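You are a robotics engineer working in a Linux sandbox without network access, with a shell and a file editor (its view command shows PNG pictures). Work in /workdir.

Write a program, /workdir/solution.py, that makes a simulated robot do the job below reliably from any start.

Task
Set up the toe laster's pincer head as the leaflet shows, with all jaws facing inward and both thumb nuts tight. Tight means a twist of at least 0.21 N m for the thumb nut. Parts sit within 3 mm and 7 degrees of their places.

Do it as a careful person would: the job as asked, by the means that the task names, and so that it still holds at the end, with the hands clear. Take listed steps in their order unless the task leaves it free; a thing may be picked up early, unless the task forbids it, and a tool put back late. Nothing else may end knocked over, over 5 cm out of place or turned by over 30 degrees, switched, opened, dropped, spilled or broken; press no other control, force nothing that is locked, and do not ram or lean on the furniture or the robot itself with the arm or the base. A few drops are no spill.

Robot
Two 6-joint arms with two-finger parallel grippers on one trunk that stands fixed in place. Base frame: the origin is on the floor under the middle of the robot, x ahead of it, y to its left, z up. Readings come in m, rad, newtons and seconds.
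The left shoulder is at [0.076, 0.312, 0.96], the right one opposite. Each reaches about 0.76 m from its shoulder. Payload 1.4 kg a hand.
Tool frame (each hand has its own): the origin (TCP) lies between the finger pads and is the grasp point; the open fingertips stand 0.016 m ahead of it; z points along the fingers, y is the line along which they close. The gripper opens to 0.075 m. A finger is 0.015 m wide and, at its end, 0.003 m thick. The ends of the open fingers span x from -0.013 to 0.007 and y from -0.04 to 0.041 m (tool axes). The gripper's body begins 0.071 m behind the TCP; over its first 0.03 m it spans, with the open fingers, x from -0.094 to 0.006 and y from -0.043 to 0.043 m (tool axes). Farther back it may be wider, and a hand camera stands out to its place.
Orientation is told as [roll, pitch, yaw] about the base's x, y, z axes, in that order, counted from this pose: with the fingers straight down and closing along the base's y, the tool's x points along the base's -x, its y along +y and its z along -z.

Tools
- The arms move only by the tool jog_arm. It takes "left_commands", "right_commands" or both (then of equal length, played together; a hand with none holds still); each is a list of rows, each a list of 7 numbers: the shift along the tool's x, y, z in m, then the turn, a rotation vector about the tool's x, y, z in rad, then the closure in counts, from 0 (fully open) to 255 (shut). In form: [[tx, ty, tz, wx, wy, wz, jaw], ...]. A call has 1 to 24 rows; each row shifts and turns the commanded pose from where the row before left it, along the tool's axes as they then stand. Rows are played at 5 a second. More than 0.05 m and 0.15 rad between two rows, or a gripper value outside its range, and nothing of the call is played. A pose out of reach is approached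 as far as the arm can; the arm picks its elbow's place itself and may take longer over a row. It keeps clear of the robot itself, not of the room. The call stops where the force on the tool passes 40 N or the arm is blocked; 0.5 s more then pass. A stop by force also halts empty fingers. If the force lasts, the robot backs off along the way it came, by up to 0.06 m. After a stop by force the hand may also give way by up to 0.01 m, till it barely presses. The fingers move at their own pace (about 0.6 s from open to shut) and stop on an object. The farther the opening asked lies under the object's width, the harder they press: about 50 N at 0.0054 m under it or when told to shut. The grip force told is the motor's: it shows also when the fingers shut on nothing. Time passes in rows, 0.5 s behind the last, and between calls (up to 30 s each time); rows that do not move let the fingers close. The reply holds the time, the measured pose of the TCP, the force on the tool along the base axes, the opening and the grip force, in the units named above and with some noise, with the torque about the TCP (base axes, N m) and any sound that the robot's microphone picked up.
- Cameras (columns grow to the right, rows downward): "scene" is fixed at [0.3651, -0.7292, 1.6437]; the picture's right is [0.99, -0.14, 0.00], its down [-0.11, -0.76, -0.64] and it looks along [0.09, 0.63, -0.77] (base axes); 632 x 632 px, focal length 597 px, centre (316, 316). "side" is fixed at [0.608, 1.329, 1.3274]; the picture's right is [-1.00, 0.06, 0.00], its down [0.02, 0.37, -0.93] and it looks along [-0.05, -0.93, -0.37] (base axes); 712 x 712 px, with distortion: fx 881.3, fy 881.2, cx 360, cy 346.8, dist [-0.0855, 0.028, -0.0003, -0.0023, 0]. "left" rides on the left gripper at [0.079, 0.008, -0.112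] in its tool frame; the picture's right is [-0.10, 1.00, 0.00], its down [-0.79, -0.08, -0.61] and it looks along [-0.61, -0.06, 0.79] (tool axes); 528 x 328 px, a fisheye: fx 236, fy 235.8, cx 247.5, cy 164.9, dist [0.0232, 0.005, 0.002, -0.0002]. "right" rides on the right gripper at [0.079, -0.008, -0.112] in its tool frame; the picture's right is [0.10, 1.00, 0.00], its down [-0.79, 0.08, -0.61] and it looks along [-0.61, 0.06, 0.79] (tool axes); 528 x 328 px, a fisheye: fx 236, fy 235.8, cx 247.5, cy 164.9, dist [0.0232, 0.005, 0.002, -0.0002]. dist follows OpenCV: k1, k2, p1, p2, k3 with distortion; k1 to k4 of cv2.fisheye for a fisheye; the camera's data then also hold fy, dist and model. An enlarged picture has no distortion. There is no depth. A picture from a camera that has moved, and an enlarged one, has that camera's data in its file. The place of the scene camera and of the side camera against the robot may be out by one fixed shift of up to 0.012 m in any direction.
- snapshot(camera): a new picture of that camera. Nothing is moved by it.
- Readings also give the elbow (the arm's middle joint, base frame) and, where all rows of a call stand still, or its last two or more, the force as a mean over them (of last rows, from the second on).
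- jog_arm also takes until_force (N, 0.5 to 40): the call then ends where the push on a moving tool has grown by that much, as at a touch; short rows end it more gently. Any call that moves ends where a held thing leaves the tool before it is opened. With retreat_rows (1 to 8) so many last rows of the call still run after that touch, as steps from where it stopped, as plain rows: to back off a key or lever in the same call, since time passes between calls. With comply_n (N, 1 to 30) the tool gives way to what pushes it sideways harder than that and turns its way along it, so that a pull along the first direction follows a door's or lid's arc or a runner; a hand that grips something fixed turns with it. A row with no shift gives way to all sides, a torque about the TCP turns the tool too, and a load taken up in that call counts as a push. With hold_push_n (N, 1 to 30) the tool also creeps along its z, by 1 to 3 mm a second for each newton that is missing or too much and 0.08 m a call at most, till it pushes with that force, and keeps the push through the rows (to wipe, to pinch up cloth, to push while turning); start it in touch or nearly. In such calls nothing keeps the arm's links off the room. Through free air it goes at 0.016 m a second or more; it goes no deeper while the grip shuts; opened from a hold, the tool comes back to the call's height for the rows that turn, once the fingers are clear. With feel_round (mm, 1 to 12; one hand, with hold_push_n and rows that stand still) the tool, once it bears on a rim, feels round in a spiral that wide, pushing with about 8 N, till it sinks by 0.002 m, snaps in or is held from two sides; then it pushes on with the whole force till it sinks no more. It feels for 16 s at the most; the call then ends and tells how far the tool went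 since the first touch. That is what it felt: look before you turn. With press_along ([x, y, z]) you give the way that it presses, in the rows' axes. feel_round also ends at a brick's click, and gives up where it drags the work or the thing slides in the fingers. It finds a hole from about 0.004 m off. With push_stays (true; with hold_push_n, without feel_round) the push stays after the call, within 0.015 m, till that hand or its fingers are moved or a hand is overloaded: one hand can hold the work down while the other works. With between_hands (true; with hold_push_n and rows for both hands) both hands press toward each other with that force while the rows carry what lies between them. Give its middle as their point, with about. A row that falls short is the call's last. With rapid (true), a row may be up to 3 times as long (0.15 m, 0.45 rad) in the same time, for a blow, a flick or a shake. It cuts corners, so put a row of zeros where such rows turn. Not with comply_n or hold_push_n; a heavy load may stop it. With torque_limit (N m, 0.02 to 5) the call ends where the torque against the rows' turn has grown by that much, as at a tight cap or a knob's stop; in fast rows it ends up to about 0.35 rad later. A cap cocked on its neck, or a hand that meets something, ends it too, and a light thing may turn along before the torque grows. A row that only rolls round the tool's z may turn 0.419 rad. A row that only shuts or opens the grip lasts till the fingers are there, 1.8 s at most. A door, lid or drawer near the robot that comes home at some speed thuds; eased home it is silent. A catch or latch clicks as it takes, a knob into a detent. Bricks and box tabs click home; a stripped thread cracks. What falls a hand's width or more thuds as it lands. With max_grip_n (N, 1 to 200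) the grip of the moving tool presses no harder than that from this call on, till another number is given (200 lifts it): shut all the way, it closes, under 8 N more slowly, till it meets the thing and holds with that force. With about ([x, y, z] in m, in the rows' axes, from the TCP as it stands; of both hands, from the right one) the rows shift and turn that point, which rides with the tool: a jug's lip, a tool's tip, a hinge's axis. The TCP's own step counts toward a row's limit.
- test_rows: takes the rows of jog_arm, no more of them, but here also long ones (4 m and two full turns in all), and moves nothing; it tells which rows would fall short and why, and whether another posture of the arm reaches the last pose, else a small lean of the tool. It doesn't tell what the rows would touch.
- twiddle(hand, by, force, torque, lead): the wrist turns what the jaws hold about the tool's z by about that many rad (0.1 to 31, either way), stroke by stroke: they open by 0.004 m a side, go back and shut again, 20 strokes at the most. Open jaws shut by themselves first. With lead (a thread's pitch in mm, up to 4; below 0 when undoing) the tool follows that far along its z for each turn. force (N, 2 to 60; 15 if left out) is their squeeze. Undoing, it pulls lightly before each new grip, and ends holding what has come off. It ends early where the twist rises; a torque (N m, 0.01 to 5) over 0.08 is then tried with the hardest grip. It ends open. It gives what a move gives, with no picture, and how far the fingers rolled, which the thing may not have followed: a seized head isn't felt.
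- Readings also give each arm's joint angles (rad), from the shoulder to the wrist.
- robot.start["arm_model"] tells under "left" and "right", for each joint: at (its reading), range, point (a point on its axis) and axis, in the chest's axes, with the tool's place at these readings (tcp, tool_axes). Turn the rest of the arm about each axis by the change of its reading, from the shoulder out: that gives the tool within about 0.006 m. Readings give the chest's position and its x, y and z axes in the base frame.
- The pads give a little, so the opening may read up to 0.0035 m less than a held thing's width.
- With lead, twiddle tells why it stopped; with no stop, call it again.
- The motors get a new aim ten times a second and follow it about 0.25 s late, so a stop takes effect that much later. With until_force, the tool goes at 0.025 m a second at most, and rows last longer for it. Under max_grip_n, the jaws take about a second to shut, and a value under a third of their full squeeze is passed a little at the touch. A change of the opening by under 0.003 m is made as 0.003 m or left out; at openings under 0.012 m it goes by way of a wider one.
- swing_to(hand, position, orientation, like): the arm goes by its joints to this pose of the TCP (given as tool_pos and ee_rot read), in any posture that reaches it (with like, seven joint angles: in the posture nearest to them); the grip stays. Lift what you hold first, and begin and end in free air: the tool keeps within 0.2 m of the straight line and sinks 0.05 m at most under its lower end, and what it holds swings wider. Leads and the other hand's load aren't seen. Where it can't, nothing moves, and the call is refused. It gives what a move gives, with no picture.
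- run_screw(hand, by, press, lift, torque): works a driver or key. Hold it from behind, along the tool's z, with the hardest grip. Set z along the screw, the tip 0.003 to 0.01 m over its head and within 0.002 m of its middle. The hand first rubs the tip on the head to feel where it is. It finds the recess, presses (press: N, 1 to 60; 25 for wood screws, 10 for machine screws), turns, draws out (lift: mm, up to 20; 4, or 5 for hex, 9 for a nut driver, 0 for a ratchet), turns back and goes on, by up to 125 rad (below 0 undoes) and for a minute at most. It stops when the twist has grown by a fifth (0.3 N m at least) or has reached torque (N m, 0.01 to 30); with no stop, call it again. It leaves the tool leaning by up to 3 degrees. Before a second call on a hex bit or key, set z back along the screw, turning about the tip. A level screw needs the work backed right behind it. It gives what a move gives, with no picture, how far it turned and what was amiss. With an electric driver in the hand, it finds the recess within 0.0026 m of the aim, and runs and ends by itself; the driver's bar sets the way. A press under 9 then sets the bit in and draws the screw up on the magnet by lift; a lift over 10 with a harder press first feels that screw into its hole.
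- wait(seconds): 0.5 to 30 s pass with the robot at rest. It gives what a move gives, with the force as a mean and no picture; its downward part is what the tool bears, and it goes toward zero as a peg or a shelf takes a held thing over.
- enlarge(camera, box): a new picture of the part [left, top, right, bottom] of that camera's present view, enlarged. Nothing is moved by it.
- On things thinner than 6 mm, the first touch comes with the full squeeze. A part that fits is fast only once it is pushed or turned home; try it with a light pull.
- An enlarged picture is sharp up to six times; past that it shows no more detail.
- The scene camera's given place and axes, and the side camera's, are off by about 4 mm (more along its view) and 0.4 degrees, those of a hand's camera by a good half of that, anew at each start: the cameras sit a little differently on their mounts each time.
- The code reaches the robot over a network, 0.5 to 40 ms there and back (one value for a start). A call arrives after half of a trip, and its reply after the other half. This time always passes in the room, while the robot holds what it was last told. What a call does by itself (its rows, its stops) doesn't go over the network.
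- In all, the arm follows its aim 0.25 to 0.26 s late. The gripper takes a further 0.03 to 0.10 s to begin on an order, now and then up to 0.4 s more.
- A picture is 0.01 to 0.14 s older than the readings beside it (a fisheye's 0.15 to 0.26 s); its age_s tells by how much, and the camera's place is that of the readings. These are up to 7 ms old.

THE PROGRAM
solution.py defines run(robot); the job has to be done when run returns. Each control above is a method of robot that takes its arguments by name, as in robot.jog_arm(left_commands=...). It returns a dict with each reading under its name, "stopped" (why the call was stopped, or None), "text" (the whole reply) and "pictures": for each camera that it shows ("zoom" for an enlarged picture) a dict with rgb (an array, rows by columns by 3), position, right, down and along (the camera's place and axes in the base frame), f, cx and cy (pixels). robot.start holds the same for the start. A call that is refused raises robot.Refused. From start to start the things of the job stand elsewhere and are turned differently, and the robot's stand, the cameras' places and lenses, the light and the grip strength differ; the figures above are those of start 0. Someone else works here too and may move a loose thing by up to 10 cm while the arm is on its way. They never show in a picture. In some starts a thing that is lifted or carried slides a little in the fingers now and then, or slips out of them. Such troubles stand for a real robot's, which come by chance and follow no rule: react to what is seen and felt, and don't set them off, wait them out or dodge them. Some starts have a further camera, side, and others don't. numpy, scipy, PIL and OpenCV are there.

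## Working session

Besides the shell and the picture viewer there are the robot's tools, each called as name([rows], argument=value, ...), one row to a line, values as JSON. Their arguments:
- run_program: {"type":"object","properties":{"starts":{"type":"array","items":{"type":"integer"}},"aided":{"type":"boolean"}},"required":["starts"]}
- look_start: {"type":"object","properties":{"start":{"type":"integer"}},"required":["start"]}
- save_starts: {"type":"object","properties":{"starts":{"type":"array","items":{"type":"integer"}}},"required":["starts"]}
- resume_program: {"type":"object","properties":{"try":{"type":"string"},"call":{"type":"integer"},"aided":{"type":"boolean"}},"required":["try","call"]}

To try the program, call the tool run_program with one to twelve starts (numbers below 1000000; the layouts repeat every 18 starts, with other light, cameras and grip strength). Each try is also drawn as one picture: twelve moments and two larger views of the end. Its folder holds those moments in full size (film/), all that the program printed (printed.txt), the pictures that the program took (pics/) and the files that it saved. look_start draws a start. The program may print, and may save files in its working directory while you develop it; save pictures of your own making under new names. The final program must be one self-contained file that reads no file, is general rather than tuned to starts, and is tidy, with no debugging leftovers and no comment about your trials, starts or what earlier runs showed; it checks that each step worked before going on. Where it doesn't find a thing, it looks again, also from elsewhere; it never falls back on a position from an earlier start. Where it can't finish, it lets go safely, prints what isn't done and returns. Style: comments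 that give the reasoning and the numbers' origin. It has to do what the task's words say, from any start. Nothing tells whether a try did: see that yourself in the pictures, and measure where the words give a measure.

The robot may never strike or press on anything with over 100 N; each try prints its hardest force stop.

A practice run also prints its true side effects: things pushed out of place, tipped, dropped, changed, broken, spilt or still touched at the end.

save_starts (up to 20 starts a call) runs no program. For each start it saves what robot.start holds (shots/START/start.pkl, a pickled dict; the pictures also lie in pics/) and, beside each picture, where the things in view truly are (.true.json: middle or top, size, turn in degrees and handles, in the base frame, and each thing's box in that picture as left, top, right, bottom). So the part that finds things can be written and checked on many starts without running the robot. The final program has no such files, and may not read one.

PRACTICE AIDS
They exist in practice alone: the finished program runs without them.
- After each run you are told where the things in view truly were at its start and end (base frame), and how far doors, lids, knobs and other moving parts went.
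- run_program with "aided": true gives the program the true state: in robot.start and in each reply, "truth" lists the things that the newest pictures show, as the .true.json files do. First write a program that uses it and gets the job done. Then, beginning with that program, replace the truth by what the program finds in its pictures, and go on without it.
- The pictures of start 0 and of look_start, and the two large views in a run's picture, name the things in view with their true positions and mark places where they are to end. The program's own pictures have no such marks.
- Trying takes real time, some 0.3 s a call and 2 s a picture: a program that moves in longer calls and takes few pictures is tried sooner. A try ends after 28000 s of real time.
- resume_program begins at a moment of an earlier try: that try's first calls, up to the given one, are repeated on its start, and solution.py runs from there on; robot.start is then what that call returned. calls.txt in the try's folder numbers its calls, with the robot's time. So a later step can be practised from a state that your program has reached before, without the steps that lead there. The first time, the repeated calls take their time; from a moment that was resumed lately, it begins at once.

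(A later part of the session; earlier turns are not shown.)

View /workdir/runs/056_start334/film.png

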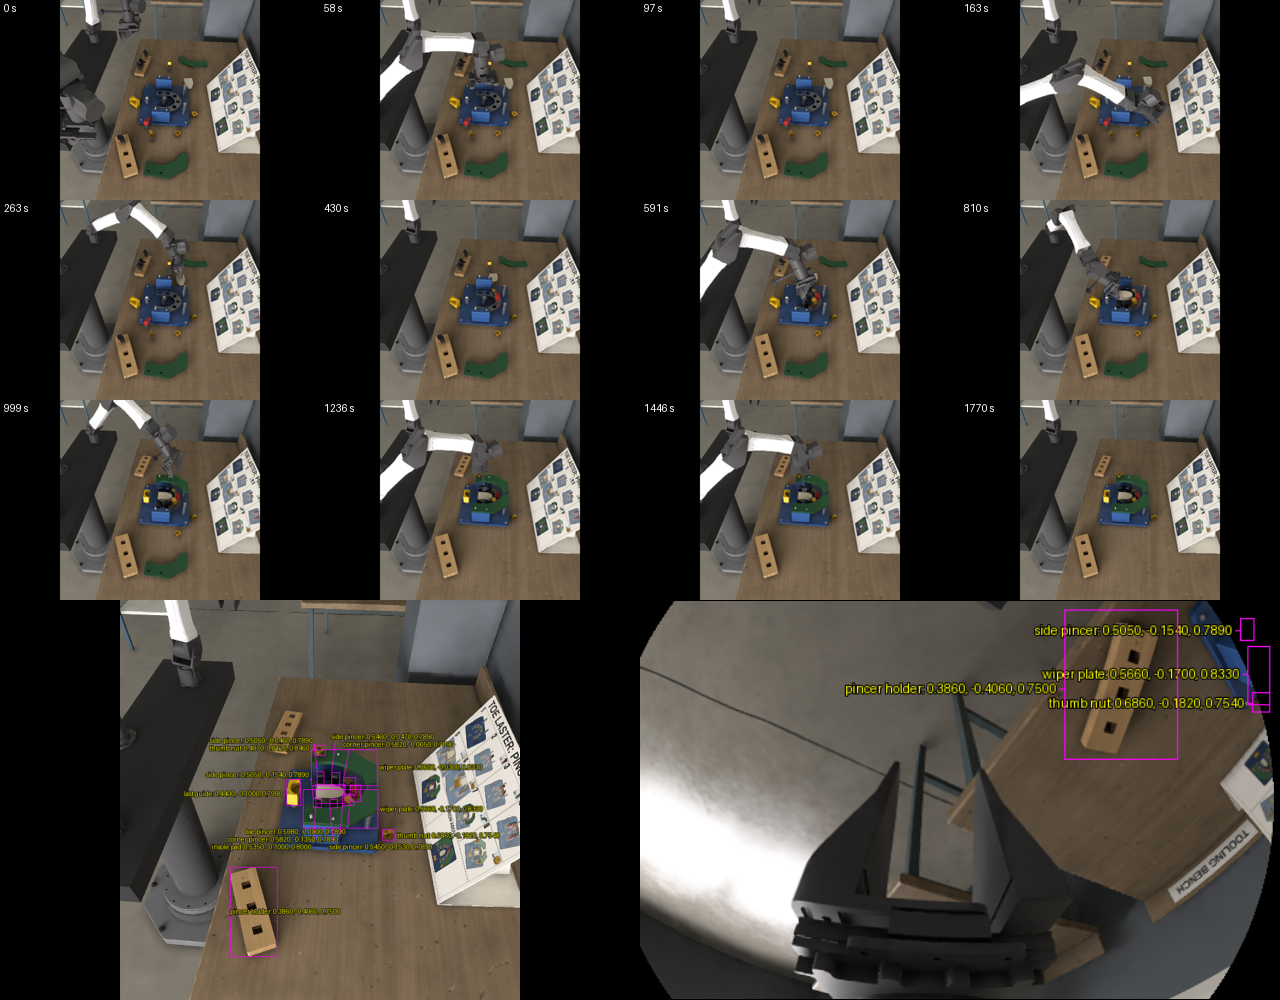

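```bash
cd /workdir; cut -c1-150 runs/056_start334/calls.txt | awk '{print}' | sed -n 1,12p; grep -n "max_grip_n" runs/056_start334/calls.txt | cut -c1-160 | head -50; ls runs/056_start334/pics | awk 'NR%12==0' | tr '\n' ' '
```

```text
1 0.1 s enlarge
2 0.4 s enlarge
3 1.5 s swing_to
4 4.6 s jog_arm
5 5.4 s swing_to
6 7.5 s jog_arm
7 7.5 s enlarge
8 11.1 s jog_arm
9 11.1 s enlarge
10 14.3 s jog_arm
11 14.3 s enlarge
12 17.9 s jog_arm
002_zoom.png 022_zoom.png 041_zoom.png 060_zoom.png 070_zoom.png 076_zoom.png 083_zoom.png 1005_zoom.png 1018_zoom.png 1032_zoom.png 1045_zoom.png 1058_zoom.png 1072_zoom.png 1085_zoom.png 135_zoom.png 189_zoom.png 229_zoom.png 247_zoom.png 267_zoom.png 302_zoom.png 336_zoom.png 361_zoom.png 375_zoom.png 397_zoom.png 427_zoom.png 459_zoom.png 497_zoom.png 513_zoom.png 537_zoom.png 573_zoom.png 600_zoom.png 621_zoom.png 642_zoom.png 682_zoom.png 714_zoom.png 737_zoom.png 757_zoom.png 777_zoom.png 797_zoom.png 971_zoom.png 984_zoom.png 995_zoom.png 
```

```bash
cd /workdir; awk '$2>120 && $2<300 {printf "%s:%s:%s ", $1,$2,substr($4,1,3)}' runs/056_start334/calls.txt; echo; ls runs/056_start334/pics | grep png | sort -n | sed -n 28,80p | tr '\n' ' '; cat dev/vm.py | head -40
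```

```text
78:120.1:swi 79:120.8:swi 80:121.5:swi 81:122.2:swi 82:123.0:swi 83:123.7:swi 84:124.4:swi 85:125.1:swi 86:125.9:swi 87:130.4:jog 88:131.1:swi 89:132.2:jog 90:134.6:jog 91:139.3:jog 92:139.3:enl 93:139.3:enl 94:153.7:jog 95:155.2:jog 96:160.3:jog 97:160.4:enl 98:162.8:jog 99:163.6:swi 100:164.3:swi 101:165.0:swi 102:165.7:swi 103:166.4:swi 104:167.2:swi 105:170.1:jog 106:170.8:swi 107:171.9:jog 108:174.4:jog 109:180.0:jog 110:181.5:jog 111:181.5:enl 112:181.6:enl 113:195.4:jog 114:196.5:jog 115:201.1:jog 116:206.4:jog 117:206.4:enl 118:207.3:swi 119:210.1:jog 120:210.8:swi 121:211.5:swi 122:212.2:swi 123:213.0:swi 124:213.7:swi 125:214.4:swi 126:215.2:swi 127:220.5:jog 128:221.4:jog 129:222.1:swi 130:223.3:jog 131:225.4:jog 132:231.2:jog 133:234.5:jog 134:234.5:enl 135:234.5:enl 136:249.4:jog 137:254.8:jog 138:258.3:jog 139:258.3:enl 140:259.1:swi 141:261.3:jog 142:262.0:swi 143:262.7:swi 144:263.5:swi 145:264.2:swi 146:264.9:swi 147:265.6:swi 148:266.3:swi 149:267.0:swi 150:267.8:swi 151:273.2:jog 152:273.9:jog 153:274.7:swi 154:275.8:jog 155:277.7:jog 156:283.3:jog 157:287.9:jog 158:287.9:enl 159:287.9:enl 
067_zoom.png 068_zoom.png 070_zoom.png 071_zoom.png 072_zoom.png 073_zoom.png 074_zoom.png 075_zoom.png 076_zoom.png 077_zoom.png 078_zoom.png 079_zoom.png 080_zoom.png 081_zoom.png 083_zoom.png 084_zoom.png 090_zoom.png 112_zoom.png 113_zoom.png 118_zoom.png 135_zoom.png 136_zoom.png 143_zoom.png 162_zoom.png 163_zoom.png 168_zoom.png 189_zoom.png 190_zoom.png 197_zoom.png 204_zoom.png 207_zoom.png 217_zoom.png 229_zoom.png 231_zoom.png 232_zoom.png 235_zoom.png 236_zoom.png 246_zoom.png 247_zoom.png 252_zoom.png 256_zoom.png 261_zoom.png 263_zoom.png 264_zoom.png 267_zoom.png 268_zoom.png 281_zoom.png 282_zoom.png 287_zoom.png 293_zoom.png 302_zoom.png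 306_zoom.png 320_zoom.png import sys,cv2,numpy as np
# vm.py run n1 n2 ... : montage of traced views
run=sys.argv[1];ims=[]
for n in sys.argv[2:]:
    im=cv2.imread('/workdir/runs/%s/v%03d.jpg'%(run,int(n)));s=min(520/im.shape[1],400/im.shape[0]);im=cv2.resize(im,None,fx=s,fy=s,interpolation=cv2.INTER_AREA)
    c=np.zeros((400,520,3),np.uint8);c[:im.shape[0],:im.shape[1]]=im;cv2.putText(c,n,(5,20),0,.7,(0,255,255),2);ims.append(c)
while len(ims)%3: ims.append(np.zeros((400,520,3),np.uint8))
cv2.imwrite('/workdir/view/m.jpg',np.vstack([np.hstack(ims[k:k+3]) for k in range(0,len(ims),3)]))
```

```bash
cd /workdir; cat > dev/pm.py <<'E'
import sys,cv2,numpy as np,glob
# pm.py run n1 n2 ... : montage of the program's own pictures
run=sys.argv[1];ims=[]
for n in sys.argv[2:]:
    f=glob.glob('/workdir/runs/%s/pics/%03d_*.png'%(run,int(n)))[0]
    im=cv2.imread(f);s=min(420/im.shape[1],340/im.shape[0]);im=cv2.resize(im,None,fx=s,fy=s,interpolation=cv2.INTER_AREA)
    c=np.zeros((340,420,3),np.uint8);c[:im.shape[0],:im.shape[1]]=im;cv2.putText(c,n,(5,20),0,.7,(0,255,255),2);ims.append(c)
while len(ims)%3: ims.append(np.zeros((340,420,3),np.uint8))
cv2.imwrite('/workdir/view/m.jpg',np.vstack([np.hstack(ims[k:k+3]) for k in range(0,len(ims),3)]))
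E
ls runs/056_start334/pics | grep png | sort -n | tail -22 | tr '\n' ' '; python3 dev/pm.py 056_start334 90 112 113 118 135 136 143 162 163
```

```text
1044_zoom.png 1045_zoom.png 1048_zoom.png 1049_zoom.png 1053_zoom.png 1054_zoom.png 1057_zoom.png 1058_zoom.png 1061_zoom.png 1062_zoom.png 1067_zoom.png 1068_zoom.png 1071_zoom.png 1072_zoom.png 1075_zoom.png 1076_zoom.png 1080_zoom.png 1081_zoom.png 1084_zoom.png 1085_zoom.png 1088_zoom.png 1089_zoom.png 
```

View /workdir/view/m.jpg

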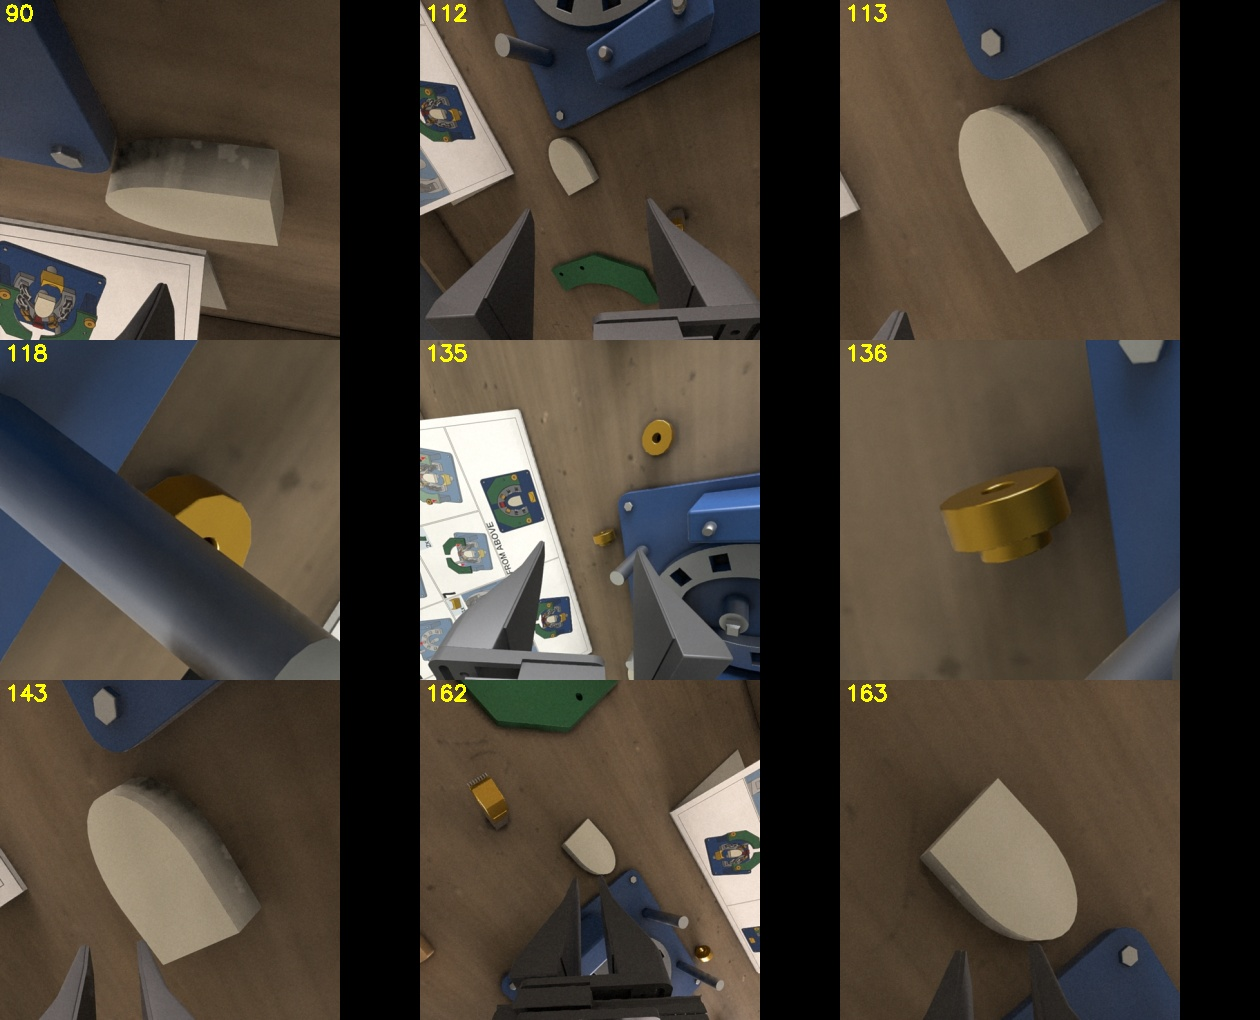

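```bash
cd /workdir; cat src/e_kit.py; cat dev/plan_test.py; cat dev/rest_test.py; grep -n -i "nut" src/b_models.py
```

```text
# ================================================================ kinds of things

def ramp(x, zero, one):
    return np.clip((x - zero) / (one - zero), 0, 1)


# How much a pixel has a thing's colour, told against the bench so that a camera's cast drops out:
# a is the logarithm of red over green, b of green over blue, and light of the brightness.
COLOURS = {
    'red': lambda a, b, light: ramp(a, 0.2, 0.45) * ramp(b, 0.25, 0.05),
    'yellow': lambda a, b, light: ramp(b, 0.15, 0.4) * ramp(a, -0.4, -0.25),
    'green': lambda a, b, light: ramp(a, -0.2, -0.35) * ramp(b, -0.25, -0.1),
    'cream': lambda a, b, light: (ramp(light, 0.15, 0.35) * ramp(a, 0, -0.06) * ramp(a, -0.3, -0.2)
                                  * ramp(b - 1.7 * a, -0.05, 0.05)),
    'wood': lambda a, b, light: ramp(a + b, 0.04, 0.11) * ramp(a + b, 0.4, 0.28) * ramp(light, -0.15, 0),
    'black': lambda a, b, light: ramp(light, -0.3, -0.6) * ramp(a, -0.4, -0.25) * ramp(b, 0.25, 0.1) * ramp(a + b, -0.8, -0.6),
    'white': lambda a, b, light: ramp(light, 0.1, 0.4) * ramp(b, -0.03, -0.12),
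    'bench': lambda a, b, light: ramp(np.hypot(a, b), 0.1, 0.06),
    'blue': lambda a, b, light: ramp(a + b, -0.6, -0.9) * ramp(b, -0.3, -0.5),
}


class Kind:
    """pinches: where two opposite faces can be gripped, as (middle, axis, width in mm, dislike).
    turns: in how many turns about its z it looks and fits alike. weight: in N."""

    def __init__(self, name, solid, colour, weight=0, pinches=(), turns=1):
        self.name, self.solid, self.colour = name, solid, colour
        self.weight, self.centre = weight, solid.skin(2).mean(0) if weight else None
        self.alike = np.array([level(0, 0, 0, 360 * k / turns) for k in range(turns)])
        self.grips = Grips(solid, pinches, (1,) if turns % 2 == 0 else (1, -1)) if pinches else None
        self.rests = resting_poses(solid, self.alike) if pinches else [np.eye(4)]
        painted = np.vstack([p.corners for p in solid.prisms if p.painted])
        self.patch_middle = (painted.min(0) + painted.max(0)) / 2
        self.patch_area = ConvexHull(painted).area / 4      # the mean shadow of a convex body
        # All attitudes, some 20 degrees apart; a spiral spreads a hundred evenly over the sphere.
        up, around = np.linspace(0.99, -0.99, 100), 2.4 * np.arange(100)
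        if turns > 2:
            up, around = np.cos(np.arange(10, 180, 12) * DEG), 0
        ups = np.c_[np.sqrt(1 - up ** 2) * np.cos(around), np.sqrt(1 - up ** 2) * np.sin(around), up]
        self.askew = self.turned([frame(swing_onto(u, EZ)) for u in ups], 20) if pinches else []

    def turned(self, rests, step):
        """These poses in all turns about the vertical that differ, `step` degrees apart."""
        return [level(0, 0, 0, turn) @ T for T in rests
                for turn in np.arange(0, 360 / (len(self.alike) if abs(T[2, 2]) > 0.999 else 1), step)]

    def is_flat(self, pose, within):
        """Is that pose within so many degrees of one of the rests?"""
        return max(((T @ self.alike)[:, 2, :3] @ pose[2, :3]).max() for T in self.rests) > np.cos(within * DEG)

    def leaning(self, top):
        """The rests on a side, tipped toward that end of the solid by half of what would topple them. Let
        go like that, the solid falls back onto the rest."""
        poses = []
        for T in [T for T in self.rests if abs(T[2, :3] @ top) < 0.5]:
            way, centre, corners = unit(T[:3, :3] @ top * [1, 1, 0]), apply(T, self.centre), apply(T, self.solid.corners)
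            angle = 0.5 * np.arctan2(((corners[corners[:, 2] < 0.5 * MM] - centre) @ way).max(), centre[2])
            T = frame(rot(min(angle, 15 * DEG) * np.cross(EZ, way))) @ T
            # Under 6 degrees, the half that is left would not cover the errors of the grip.
            poses += [shifted(T, -apply(T, self.solid.corners)[:, 2].min() * EZ)] * int(angle > 6 * DEG)
        return poses


def resting_poses(solid, alike):
    """The ways a solid can lie on a level top at height zero, upright first."""
    weight = solid.skin(2).mean(0)
    hull, poses, downs = ConvexHull(solid.corners), [np.eye(4)], [-EZ]
    planes = hull.equations
    for plane in planes[np.argsort(-(planes[:, :3] @ weight + planes[:, 3]))]:
        foot = weight - (plane[:3] @ weight + plane[3]) * plane[:3]
        if (planes[:, :3] @ foot + planes[:, 3]).max() < 1e-6 and (np.array(downs) @ plane[:3]).max() < np.cos(40 * DEG):
            downs += list(alike[:, :3, :3] @ plane[:3])
            R = swing_onto(plane[:3], -EZ)
            poses.append(frame(R, [*(-R @ weight)[:2], -plane[3]]))
    return poses


SHAKY = 3      # the dislike of a grip by two edges: it will do to get a thing out of a corner, but not to seat it


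class Grips:
    """All the ways to hold a solid: the tool's pose in its frame, the opening, and a dislike."""

    def __init__(self, solid, pinches, senses):
        # Where on the pads (tool x and z) the pinch lies. The nearer to their end at z = 16 mm, the less
        # of them bears; only their very corners reach a flat thing on the bench at a slant.
        spots = [(-1, 2, 0), (-1, 8, 0.25), (0.5, 13, 0.7)]
        if np.ptp(solid.corners[:, 2]) < 18 * MM:
            spots += [(4.5, 14, 0.9), (-3.5, 14, 0.9)]
        skin, rows = solid.skin(2), []
        heights, backs = np.array(FINGER)[::-1, :2].T * MM
        for middle, axis, width, dislike in pinches:
            middle, axis = np.array(middle) * MM, unit(np.array(axis, float))
            down = unit(axis[2] * axis - EZ) if abs(axis[2]) < 0.9 else EX
            for y in np.outer(senses, axis):
                for pitch in np.arange(0, 360, 10) * DEG:
                    R = rot(y * pitch) @ np.array([np.cross(y, down), y, down]).T
                    for across, ahead, shallow in spots:
                        T = frame(R, middle - R @ np.array([across, 0, ahead]) * MM)
                        px, py, pz = apply(inv(T), skin).T
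                        between = (pz < 18 * MM) & (px < 10 * MM) & (px > np.interp(pz, heights, backs) - 2 * MM)
                        palm = (pz < -50 * MM) & (px < 14 * MM) & (px > -101 * MM) & (abs(py) < 47 * MM)
                        camera = (pz < -100 * MM) & (px < 110 * MM) & (abs(py) < 26 * MM)
                        if abs(py[between]).max() < (width / 2 + 1.5) * MM and not (palm | camera).any():
                            rows.append((T, width * MM, dislike + shallow))
        self.poses, self.widths, self.dislikes = (np.array(column) for column in zip(*rows))
        self.in_hand = np.zeros(len(rows), bool)

    def and_also(self, pose, width):
        more = copy.copy(self)
        more.poses, more.widths = np.vstack([self.poses, [pose]]), np.r_[self.widths, width]
        more.dislikes, more.in_hand = np.r_[self.dislikes, self.dislikes[self.widths == width].min()], np.r_[self.in_hand, True]
        return more


def pincer_kind(name, width, colour):
    lean = 21.5 * DEG   # the mean of the jaws' front and back faces
    return Kind(name, pincer_solid(width - 0.2), colour, 1.0,
                [((5, 0, 59), EY, width, 0), ((-1, 0, 59), EY, width, 0.3), ((0, 0, 38), EY, 16, 0.3),
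                 ((0, 0, 38), EX, 17.6, 0.4), ((3.7, 0, 57), (np.cos(lean), 0, -np.sin(lean)), 17.5, 0.8)]
                + [((7.3, 0, 65), (21.5, s * width, 0), np.hypot(21.5, width), SHAKY) for s in (1, -1)])


HEAD = Kind('head', head_solid(), 'blue')
LEAFLET = Kind('leaflet', leaflet_solid(), 'white')
TOE = pincer_kind('toe pincer', 26, 'red')
CORNER = pincer_kind('corner pincer', 20, 'yellow')
SIDE = pincer_kind('side pincer', 16, 'black')
PINCERS = TOE, CORNER, SIDE
PAD = Kind('insole pad', pad_solid(), 'cream', 0.6,
           [((-8, 0, 10), EY, 47.5, 0), ((-8, 0, 14), EY, 47.5, 0.2), ((-24, 0, 13), EY, 46.5, 0.4),
            ((10, 0, 15), EY, 46.7, 0.6), ((14, 0, 10), EZ, 20, 0)])
GUIDE = Kind('last guide', guide_solid(), 'yellow', 0.8,
             [((-2, 0, 24), EY, 54, 0), ((0, 0, 13), EX, 28, 0.2), ((0, 0, 10), EZ, 20, 0.5)])
PLATE = Kind('wiper plate', plate_solid(), 'green', 2.7,
             [((26, -8, 5), EY, 48, 0), ((112.5, -35.9, 5), (0.626, 0.78, 0), 50.3, 0.2)])
NUT = Kind('thumb nut', nut_solid(), 'yellow', 0.5, [((0, 0, 10.5), EY, 29.6, 0)], turns=72)
HOLDER = Kind('pincer holder', holder_solid(), 'wood', turns=2)
COLOUR_OF = {kind.solid: kind.colour for kind in (HEAD, LEAFLET, TOE, CORNER, SIDE, PAD, GUIDE, PLATE, NUT, HOLDER)}
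# What shows of these only when they lie upside down: the nut's collar and the mouth of the pad's socket.
FEET = {NUT: Solid([Prism(circle(17.2), 0, 5.4, hide='t')], 1, 0.3), PAD: Solid([Prism(box_ring(12.6, 12.6), 0, 0.1, hide='st')])}
IN_HOLDER = 6       # mm from the bench to the foot of a pincer in a holder


class Seat:
    """A part's place in the head's frame. Heights over it, in mm: depth, where the part first touches;
    entered, under which it has surely gone in; stands, where it is left when let go."""

    def __init__(self, kind, pose, depth, entered, stands=0):
        self.kind, self.pose = kind, pose
        self.depth, self.entered, self.stands = depth * MM, entered * MM, stands * MM
        self.thing, self.tight = None, False

    @property
    def done(self):
        return self.thing is not None and (self.tight or self.kind is not NUT)

    def goal(self, head):
        """Where the part is to be let go."""
        return shifted(head @ self.pose, self.stands * EZ)

    def holds(self, pose):
        """Is that pose within the task's 3 mm and 7 degrees, less what the camera may err by? A nut may
        be anywhere along its stud until it is tight."""
        miss = min((gap(pose, self.pose @ turn, self.kind.solid.middle) for turn in self.kind.alike), key=lambda m: norm(m[3:]))
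        if self.kind is NUT:
            miss[2], miss[5] = miss[2] if self.tight else max(miss[2] - self.stands, 0), 0
        return norm(miss[:3]) < 2.2 * MM and norm(miss[3:]) < 5.5 * DEG


def leaflet_steps():
    pincers = [Seat(kind, level(x, y, 12, turn + 180), 18, 13)
               for kind, (x, y, turn) in zip([TOE] + [CORNER] * 2 + [SIDE] * 4, SOCKETS)]
    turned_over = frame(np.diag([1.0, -1, -1]), (0, 0, 10 * MM))
    # A plate meets its stud at 19 mm and its pin at 13; a nut goes 2 mm onto the stud before the thread bites.
    return (pincers + [Seat(PAD, level(-4, 0, 50), 13, 9), Seat(GUIDE, level(-95, 0, 40), 13, 9),
                       Seat(PLATE, level(-38, 112, 88), 19, 9), Seat(PLATE, level(-38, -112, 88) @ turned_over, 19, 9)]
            + [Seat(NUT, level(-38, y, 98), 9, 8.5, 7) for y in (112, -112)])


class Thing:
    def __init__(self, kind, pose):
        self.kind, self.pose, self.seat = kind, pose, None

    @property
    def middle(self):
        return apply(self.pose, self.kind.solid.middle)
from util import *
heads=pickle.load(open('/workdir/dev/heads.pkl','rb'));leaflets=pickle.load(open('/workdir/dev/leaflets.pkl','rb'))
def fake_job(L):
    job=Job(FakeRobot(L));w=job.world
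    w.head=Thing(HEAD,frame(None,(*heads[L][:2,3],BENCH)));w.leaflet=Thing(LEAFLET,leaflets[L])
    w.things=[w.head,w.leaflet]+[t for t in things_from(layout_truth(L)) if t.kind is not LEAFLET]
    w.stake_out();return job
def play(job,seat):
    s='';w=job.world
    for it in range(9):
        before=list(w.things)
        try: m=job.choose(seat)
        except Setback as e:
            w.things=before
            t=[t for t in w.things if t.kind is seat.kind and not t.seat and (t.kind is not PLATE or t.pose[2,2]*seat.pose[2,2]>0)]
            if not t: return s+'none'
            t=t[0];rel=job.relief(t)
            s+='FAIL'+str([[int(np.isfinite(grip_costs(a,t.kind,t.kind.grips,p,rel,sp)).sum()) for a in job.arms] for p,sp in ((t.pose,TO_PICK),(seat.goal(w.head.pose),TO_LET_GO))]).replace(' ','')
            t.pose=w.head.pose@seat.pose;t.seat=seat;seat.thing=t;return s
        tl=lambda T:np.degrees(np.arccos(-(T@m.grip)[2,2]))
        if m.thing.kind is not seat.kind: s+='('+m.thing.kind.name[:2]+')'
        s+=f"{m.arm.side[0].upper()}{m.cost:.1f}"+(('d%d_'%(m.opening/MM) if m.drags else 'p')+'%.0f@%.0f/%.0f'%(norm(m.stroke)/MM,np.degrees(np.arctan2(*m.stroke[1::-1])),np.degrees(np.arccos(-m.start[2,2]))) if type(m).__name__=='Push' else f'/{tl(m.end):.0f}')
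        m.thing.pose=m.end
        if type(m).__name__=='Move' and not m.last and not m.thing.kind.is_flat(m.end,3):
            k=m.thing.kind;s+='lean'
            ups=np.vstack([(T@k.alike)[:,2,:3] for T in k.rests]);up=ups[(ups@m.end[2,:3]).argmax()]
            T=frame(swing_onto(m.end[:3,:3]@up,EZ)@m.end[:3,:3],m.end[:3,3]);m.thing.pose=shifted(T,(BENCH-apply(T,k.solid.corners)[:,2].min())*EZ)
        if getattr(m,'last',0):
            m.thing.seat=seat;seat.thing=m.thing
            if seat.kind is NUT:
                a,st=plan_stroke(job.arms,w.head.pose@seat.pose,job.relief(m.thing));s+='~%s%d'%(a.side[0],len(st)) if a else '~NONE'
            return s
        s+='>'
    return s
if __name__=='__main__':
  for L in sys.argv[1:]:
    n,dx,dy=(list(map(int,L.split(':')))+[0,0])[:3]
    t0=time.time();job=fake_job(n)
    for t in job.world.things: t.pose=shifted(t.pose,np.array([dx,dy,0])*MM)
    job.world.stake_out()
    print(f'{L}: '+' '.join(seat.kind.name.split()[0][:2]+':'+play(job,seat) for seat in job.world.seats),f'{time.time()-t0:.0f}s',flush=True)
from plan_test import *
def state(L,kind,rng):
    job=fake_job(L);w=job.world
    idx=[i for i,s in enumerate(w.seats) if s.kind is kind]; k=idx[rng.integers(len(idx))]
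    for seat in w.seats[:k]:
        t=[t for t in w.things if t.kind is seat.kind and not t.seat and (t.kind is not PLATE or t.pose[2,2]*seat.pose[2,2]>0)][0]
        t.pose=w.head.pose@seat.pose;t.seat=seat;seat.thing=t
    seat=w.seats[k]
    ts=[t for t in w.things if t.kind is kind and not t.seat]
    t=[t for t in ts if kind is not PLATE or t.pose[2,2]*seat.pose[2,2]>0][0]
    w.things=[x for x in w.things if x is t or x not in ts]
    job.foresee=lambda seat:None
    return job,seat,t
def drop(job,t,rest,rng):
    w=job.world;rel=job.relief(t)
    while 1:
        xy=w.head.pose[:2,3]+rng.uniform([-0.2,-0.35],[0.15,0.35])
        T=level(0,0,0,rng.uniform(0,360))@rest
        T=shifted(T,np.r_[xy-apply(T,t.kind.solid.middle)[:2],BENCH])
        P=apply(T,t.kind.solid.skin(3))
        if xy[0]>0.21 and (rel.heights.ravel()[rel.cells(P)]<BENCH+0.001).all(): t.pose=T;return xy
kinds={k.name.split()[0]:k for k in (TOE,CORNER,SIDE,PAD,GUIDE,PLATE,NUT)}
if __name__=='__main__':
  seed=int(sys.argv[1])
  for spec in sys.argv[2:]:
    name,*r=spec.split(':');kind=kinds[name]
    for n in (map(int,r) if r else range(1,len(kind.rests))):
        rng=np.random.default_rng([seed,n,len(name)]);seed+=1
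        L=int(rng.integers(18));t0=time.time()
        job,seat,t=state(L,kind,rng);xy=drop(job,t,kind.rests[n],rng)
        print(name,n,kind.rests[n][2,:3].round(1),'L',L,xy.round(2),play(job,seat),f'{time.time()-t0:.0f}s',flush=True)
65:def nut_solid():
```

View /workdir/runs/056_start333/film.png

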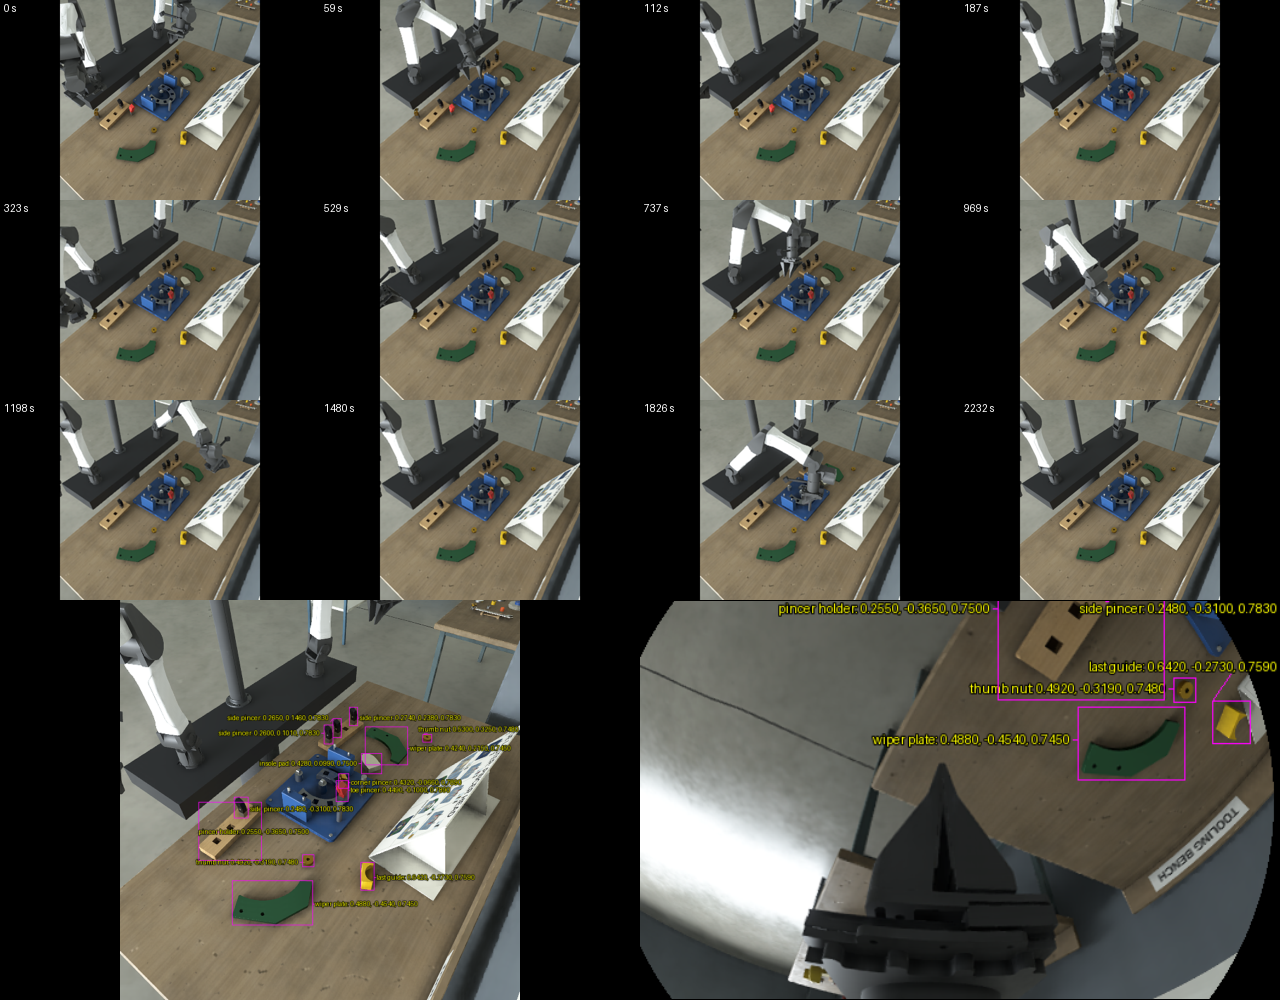

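```bash
cd /workdir; awk '$2>215 && $2<470 {printf "%s:%d:%s ", $1,$2,substr($4,1,3)}' runs/056_start333/calls.txt; echo; ls runs/056_start333/pics | grep png | sort -n | awk -F_ '$1>130 && $1<300 {printf "%s ",$1}'; cat src/g_world.py | sed -n 150,337p
```

```text
129:216:jog 130:216:enl 131:222:jog 132:222:enl 133:222:enl 134:224:jog 135:224:enl 136:224:enl 137:225:swi 138:225:swi 139:226:swi 140:227:swi 141:228:swi 142:228:swi 143:229:swi 144:230:swi 145:231:swi 146:231:enl 147:231:enl 148:232:jog 149:233:swi 150:235:jog 151:237:jog 152:237:enl 153:245:jog 154:249:jog 155:249:enl 156:252:jog 157:252:swi 158:253:swi 159:254:swi 160:255:swi 161:256:jog 162:257:jog 163:258:wai 164:259:swi 165:262:jog 166:262:enl 167:262:enl 168:263:enl 169:263:enl 170:263:enl 171:263:enl 172:263:enl 173:263:enl 174:264:enl 175:264:enl 176:264:enl 177:264:enl 178:269:jog 179:269:enl 180:269:enl 181:280:jog 182:280:enl 183:280:enl 184:285:jog 185:285:enl 186:285:enl 187:291:enl 188:301:jog 189:303:jog 190:303:enl 191:303:enl 192:310:swi 193:315:jog 194:315:enl 195:315:enl 196:322:enl 197:335:jog 198:335:enl 199:336:enl 200:347:jog 201:347:enl 202:347:enl 203:360:jog 204:362:jog 205:362:enl 206:362:enl 207:374:jog 208:378:jog 209:378:enl 210:379:enl 211:391:jog 212:391:swi 213:395:jog 214:395:enl 215:398:jog 216:398:enl 217:398:enl 218:398:enl 219:398:enl 220:398:enl 221:399:enl 222:399:enl 223:399:enl 224:399:enl 225:399:enl 226:399:enl 227:400:enl 228:400:enl 229:400:enl 230:403:jog 231:403:enl 232:403:enl 233:412:jog 234:412:enl 235:413:enl 236:417:jog 237:417:enl 238:417:enl 239:423:enl 240:434:jog 241:434:enl 242:434:enl 243:441:swi 244:446:jog 245:446:enl 246:446:enl 247:458:jog 248:462:jog 249:462:enl 250:465:jog 251:465:enl 252:465:enl 253:465:enl 254:466:enl 255:466:enl 256:466:enl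 257:466:enl 258:466:enl 259:466:enl 260:466:enl 261:467:enl 262:467:enl 
134 137 150 156 158 159 161 162 173 174 179 183 195 196 197 198 199 200 201 202 203 204 205 206 208 209 212 213 215 216 217 221 222 225 226 227 230 231 234 235 238 239 243 244 249 251 252 253 254 255 256 257 258 259 260 261 262 263 264 266 267 269 270 273 274 275 277 278 282 283 286 289 290 291 292 293 294 295 296 297 298 299         poses = [T]
        if shift > 5:
            eye, axis = view.pose[:3, 3], view.pose[:3, 2]
            rolls = np.arange(-(turn // 2), turn // 2 + 1) * 2 * DEG
            poses = search(view, HEAD.solid, [nudged(T, np.r_[0, 0, 0, axis * a], eye) for a in rolls], shift,
                           None, screens, 2, on_level=False) or poses
            poses = [refine(view, HEAD.solid, P, leeway(shift, turn), screens, 14).pose for P in poses]
        return max((refine(view, HEAD.solid, P, leeway(shift, turn), screens, 3) for P in poses), key=lambda fit: fit.match)

    def anchor(self, camera):
        """Sets a fixed camera's place right by the head, so that it and the arms agree."""
        view = camera.look(self.head.middle, 0.2)
        fit = view and self.sight_head(view, 20, 0.5)
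        if fit and fit.match > 0.35:
            camera.pose = self.head.pose @ inv(fit.pose) @ camera.pose
        self.learn_bench_colour(camera.whole())

    def sight_leaflet(self, camera):
        """It stands somewhere behind the head and faces the robot. Tells whether this camera sees it."""
        view, best = camera.whole(), Fit(np.eye(4))
        self.learn_bench_colour(view)
        if camera.bench_colour is None:
            return False
        screens = self.screens(view, self.leaflet)
        poses = [self.head.pose @ level(x, 0, 0, turn) for x in (200, 330) for turn in range(-24, 25, 4)]
        for T in search(view, LEAFLET.solid, poses, 200, self.paint(view, 'white'), screens):
            for reach in (25, 8):
                fit = refine(view, LEAFLET.solid, T, leeway([40, 40, 4], [0.5, 0.5, 5]), screens, reach)
                T = fit.pose
            best = max(best, self.judge(view, LEAFLET, fit, screens), key=lambda fit: fit.score)
        if best.score > FOUND:
            self.leaflet.pose = best.pose
        return best.score > FOUND

    # ---- loose things

    def sight(self, camera, thing, all_turns=False):
        """The thing as that camera has it, if it is about where it was known to be. all_turns: it may also
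        have been taken for turned otherwise, as a pincer's front for its back, or a nut's top for its foot."""
        kind = thing.kind
        view = camera.look(thing.middle, kind.solid.radius + 0.02)
        if view is None:
            return Fit(thing.pose)

        def turned(turns):
            return [nudged(thing.pose, np.r_[0, 0, 0, 0, 0, a * DEG], thing.middle) for a in turns]
        prior = leeway([20, 20, 2.5], [1, 1, 20]) if abs(thing.pose[2, 2]) > 0.995 else leeway(4, 4)
        fit = self.spot(view, kind, turned((0, -7, 7)), 14, thing, prior)
        if len(kind.alike) > 2:
            fit.pose = fit.pose @ level(0, 0, 0, heading(inv(fit.pose) @ thing.pose) / DEG)
        elif all_turns:
            other = self.spot(view, kind, turned(range(20, 341, 10)), 14, thing, prior)
            fit = other if other.score > 1.1 * fit.score else fit
        if all_turns and kind in FEET and thing.pose[2, 2] > 0.995:
            # The outline is much the same either way up. What tells is the foot's own edges: a plain top
            # bears out under a third of them.
            known = shifted(fit.pose, (thing.pose - fit.pose)[2, 3] * EZ)
            over = nudged(known, np.r_[0, 0, 0, np.pi * known[:3, 0]], apply(known, kind.solid.middle))
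            other = self.spot(view, kind, [over], 5, thing, prior)
            foot = refine(view, FEET[kind], other.pose, leeway(0.5, 1), self.screens(view, thing), 1)
            fit = other if other.match > 0.8 * fit.match and foot.match > 0.33 else fit
        return fit

    def in_plain_view(self, camera, thing):
        """Would most of the thing show to that fixed camera, if it were there?"""
        view = camera.look(thing.middle, thing.kind.solid.radius + 0.02)
        return bool(view) and view.share_shown(thing.kind.solid, thing.pose, self.screens(view, thing)) > 0.7

    def patches(self, view, kinds):
        """Pixels in the middle of the patches that could be one of these kinds, the likeliest first."""
        colour = kinds[0].colour
        paint = self.paint(view, colour).copy()
        if colour == 'wood':
            paint = np.maximum(paint, 0.6 * self.paint(view, 'black'))     # a holder is half hidden by its pincers
        familiar = self.paint(view, 'bench') > 0.5
        for solid, T in self.screens(view):
            mask, known = view.silhouette(solid, T), COLOUR_OF.get(solid)
            familiar |= mask & (known is not None)
            # The robot and the leaflet have all kinds of colours; grey steel passes for cream or wood.
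            if known in (None, 'white', colour) or (known == 'blue' and colour == 'wood'):
                paint[cv2.dilate(mask.astype(np.uint8), np.ones((5, 5), np.uint8)) > 0] = 0
        solid_paint = cv2.morphologyEx((paint > 0.4).astype(np.uint8), cv2.MORPH_OPEN, np.ones((3, 3), np.uint8))
        count, labels, stats, middles = cv2.connectedComponentsWithStats(solid_paint)
        strength = np.bincount(labels.ravel(), paint.ravel(), count) / stats[:, 4].clip(1)
        ranked = []
        for k in range(1, count):
            at = view.on_level(middles[k], BENCH + 0.015)
            area = stats[k, 4] / view.scale(at) ** 2
            likeness = strength[k] * max(min(area / kind.patch_area, kind.patch_area / area) for kind in kinds)
            # The floor and the next bench have such colours too; this bench is told by what lies round the patch.
            ring = np.round(middles[k] + arc(1, 1, 0, 6, 24) * (np.sqrt(stats[k, 4]) + 0.015 * view.scale(at))).astype(int)
            ring = ring[view.within(ring, 0)]
            if likeness > 0.06 and 0.12 < at[0] < 0.9 and abs(at[1]) < 0.8 and familiar[ring[:, 1], ring[:, 0]].sum() > 7:
                ranked.append((likeness, middles[k]))
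        return [uv for _, uv in sorted(ranked, key=lambda pair: -pair[0])]

    def identify(self, view, kind, poses, ray, relief, prior, keep):
        """The best fit of a kind whose colour lies on that line of sight. Each of the poses is slid along
        that line till it rests on what is there."""
        if not len(poses):
            return Fit(np.eye(4))
        poses, skin = np.array(poses), kind.solid.skin(7)
        poses[:, :3, 3] = relief.meets(view.pose[:3, 3], ray) - poses[:, :3, :3] @ kind.patch_middle
        for _ in range(3):
            gaps = np.percentile(relief.over(apply(poses, skin)), 2, axis=1)
            poses[:, :3, 3] -= gaps[:, None] * ray / ray[2]
        return self.spot(view, kind, list(poses), 4 + 600 * kind.solid.radius, prior=prior, keep=keep)

    def could_rest(self, fit):
        """Does it lie on something, and if it is not flat on the bench, is there something to lean on?"""
        P, relief = apply(fit.pose, fit.kind.solid.skin(4)), Relief(self.solids())
        lowest = np.percentile(relief.over(P), 1)
        flat = fit.kind.is_flat(fit.pose, 7) and abs(P[:, 2].min() - BENCH) < 4 * MM
        return flat or (-12 * MM < lowest < 4 * MM and P[:, 2].min() < HEAD_TOP
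                        and not Relief(self.solids(), 0).clear(P, (6, 5)))

    def examine(self, view, kinds, ray):
        """Which of the kinds lies on that line of sight, and how? Most things stand upright on the bench.
        Only a hand camera is near enough to tell the height of one that doesn't, by its size."""
        bench, relief, loose = Relief([]), Relief(self.solids()), leeway(6, 10)
        trials = [(lambda kind: kind.turned(kind.rests[:1], 6 if kind.solid.radius > 0.07 else 15), bench, ON_BENCH, 5),
                  (lambda kind: kind.turned(kind.rests[1:], 6 if kind.solid.radius > 0.07 else 15), bench, ON_BENCH, 5)]
        if view.camera in self.arms:
            trials += [(lambda kind: kind.turned(kind.rests, 15), relief, loose, 6),
                       (lambda kind: kind.askew, relief, loose, 16)]
        best = Fit(np.eye(4))
        for poses, ground, prior, keep in trials:
            for kind in kinds if best.score < 0.62 else ():
                fit = self.identify(view, kind, poses(kind), ray, ground, prior, keep)
                if prior is loose and fit.score:
                    fit = self.spot(view, kind, [fit.pose], 1, prior=loose)
                # Freedom to tilt makes any fit a little better, so it has to win clearly.
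                if fit.score > best.score * (1.1 if prior is loose else 1) and self.could_rest(fit):
                    best = fit
        return best

    def scan(self, view):
        """Looks closely at the patches in the picture that have the colour of a missing thing."""
        for colour in ('wood', 'green', 'cream', 'red', 'yellow', 'black'):
            if colour == 'black':
                self.scan_holders(view.camera)
            tried = []
            # From afar, a black patch is best taken for a pincer in a holder while one of those is missing.
            while len(tried) < 3 and not (colour == 'black' and HOLDER in self.missing() and view.camera not in self.arms):
                kinds = [kind for kind in self.missing() if kind.colour == colour]
                patches = [uv for uv in (kinds and self.patches(view, kinds)) if all(norm(uv - t) > 4 for t in tried)]
                if not patches:
                    break
                ray = view.rays(patches[0])
                at = Relief(self.solids()).meets(view.pose[:3, 3], ray)
                close = view.camera.look(at, 1.5 * max(kind.solid.radius for kind in kinds) + 0.01)
                fit = self.examine(close, kinds, ray) if close else Fit(np.eye(4))
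                if fit.score > FOUND and (view.camera in self.arms or fit.pose[2, 2] > 0.99 or fit.kind is PLATE):
                    self.things.append(Thing(fit.kind, fit.pose))
                else:
                    tried.append(patches[0])
                    self.leads.append((colour, at, 0.3 + 3 * fit.score))
        shown = view.within(view.project(BENCH_CELLS), 20) & ~hidden(BENCH_CELLS, view.pose[:3, 3], self.screens(view))
        self.unseen[shown] *= 0.2

    def likeliest_place(self):
        """Where to look next for what is missing: at a lead, or on bench that no picture has shown."""
        colours = [kind.colour for kind in self.missing()]
        self.leads = sorted((lead for lead in self.leads if lead[0] in colours), key=lambda lead: lead[2])
        # Parts are laid out round the head, where the arms reach.
        reach = np.min([norm((BENCH_CELLS - shoulder(side))[:, :2]) for side in MIRROR], 0)
        odds = self.unseen * ramp(reach, 0.72, 0.55) * (Relief(self.solids()).over(BENCH_CELLS) > 0)
        odds *= ramp(norm(BENCH_CELLS - self.head.middle), 0.62, 0.2)
        around = np.exp(-norm(BENCH_CELLS[:, None] - BENCH_CELLS) ** 2 / 0.06 ** 2) @ odds * (odds > 0.3 * odds.max())
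        if self.leads and self.leads[-1][2] > min(around.max() / 4, 0.9):
            at = self.leads[-1][1]
            self.leads = [lead for lead in self.leads if norm(lead[1] - at) > 0.05]
            return at
        self.unseen[around.argmax()] *= 0.2
        return BENCH_CELLS[around.argmax()]

    def scan_holders(self, camera):
        """The side pincers stand in a row, one behind the other, so their patches tell little; their
        shape is tried all along the holders' middle lines."""
        for holder in [t for t in self.things if t.kind is HOLDER]:
            view = SIDE in self.missing() and camera.look(holder.middle + 0.03 * EZ, 0.11)
            while view and SIDE in self.missing():
                poses = [holder.pose @ level(0, y, IN_HOLDER, turn) for y in range(-80, 81, 5) for turn in (0, 180)]
                poses = [T for T in poses if all(norm((t.pose - T)[:2, 3]) > 0.025 for t in self.things if t.kind is SIDE)]
                fit = self.spot(view, SIDE, poses, 2, prior=IN_SOCKET, keep=6)
                if fit.score < 0.9 * FOUND:
                    break
                self.things.append(Thing(SIDE, fit.pose))
```

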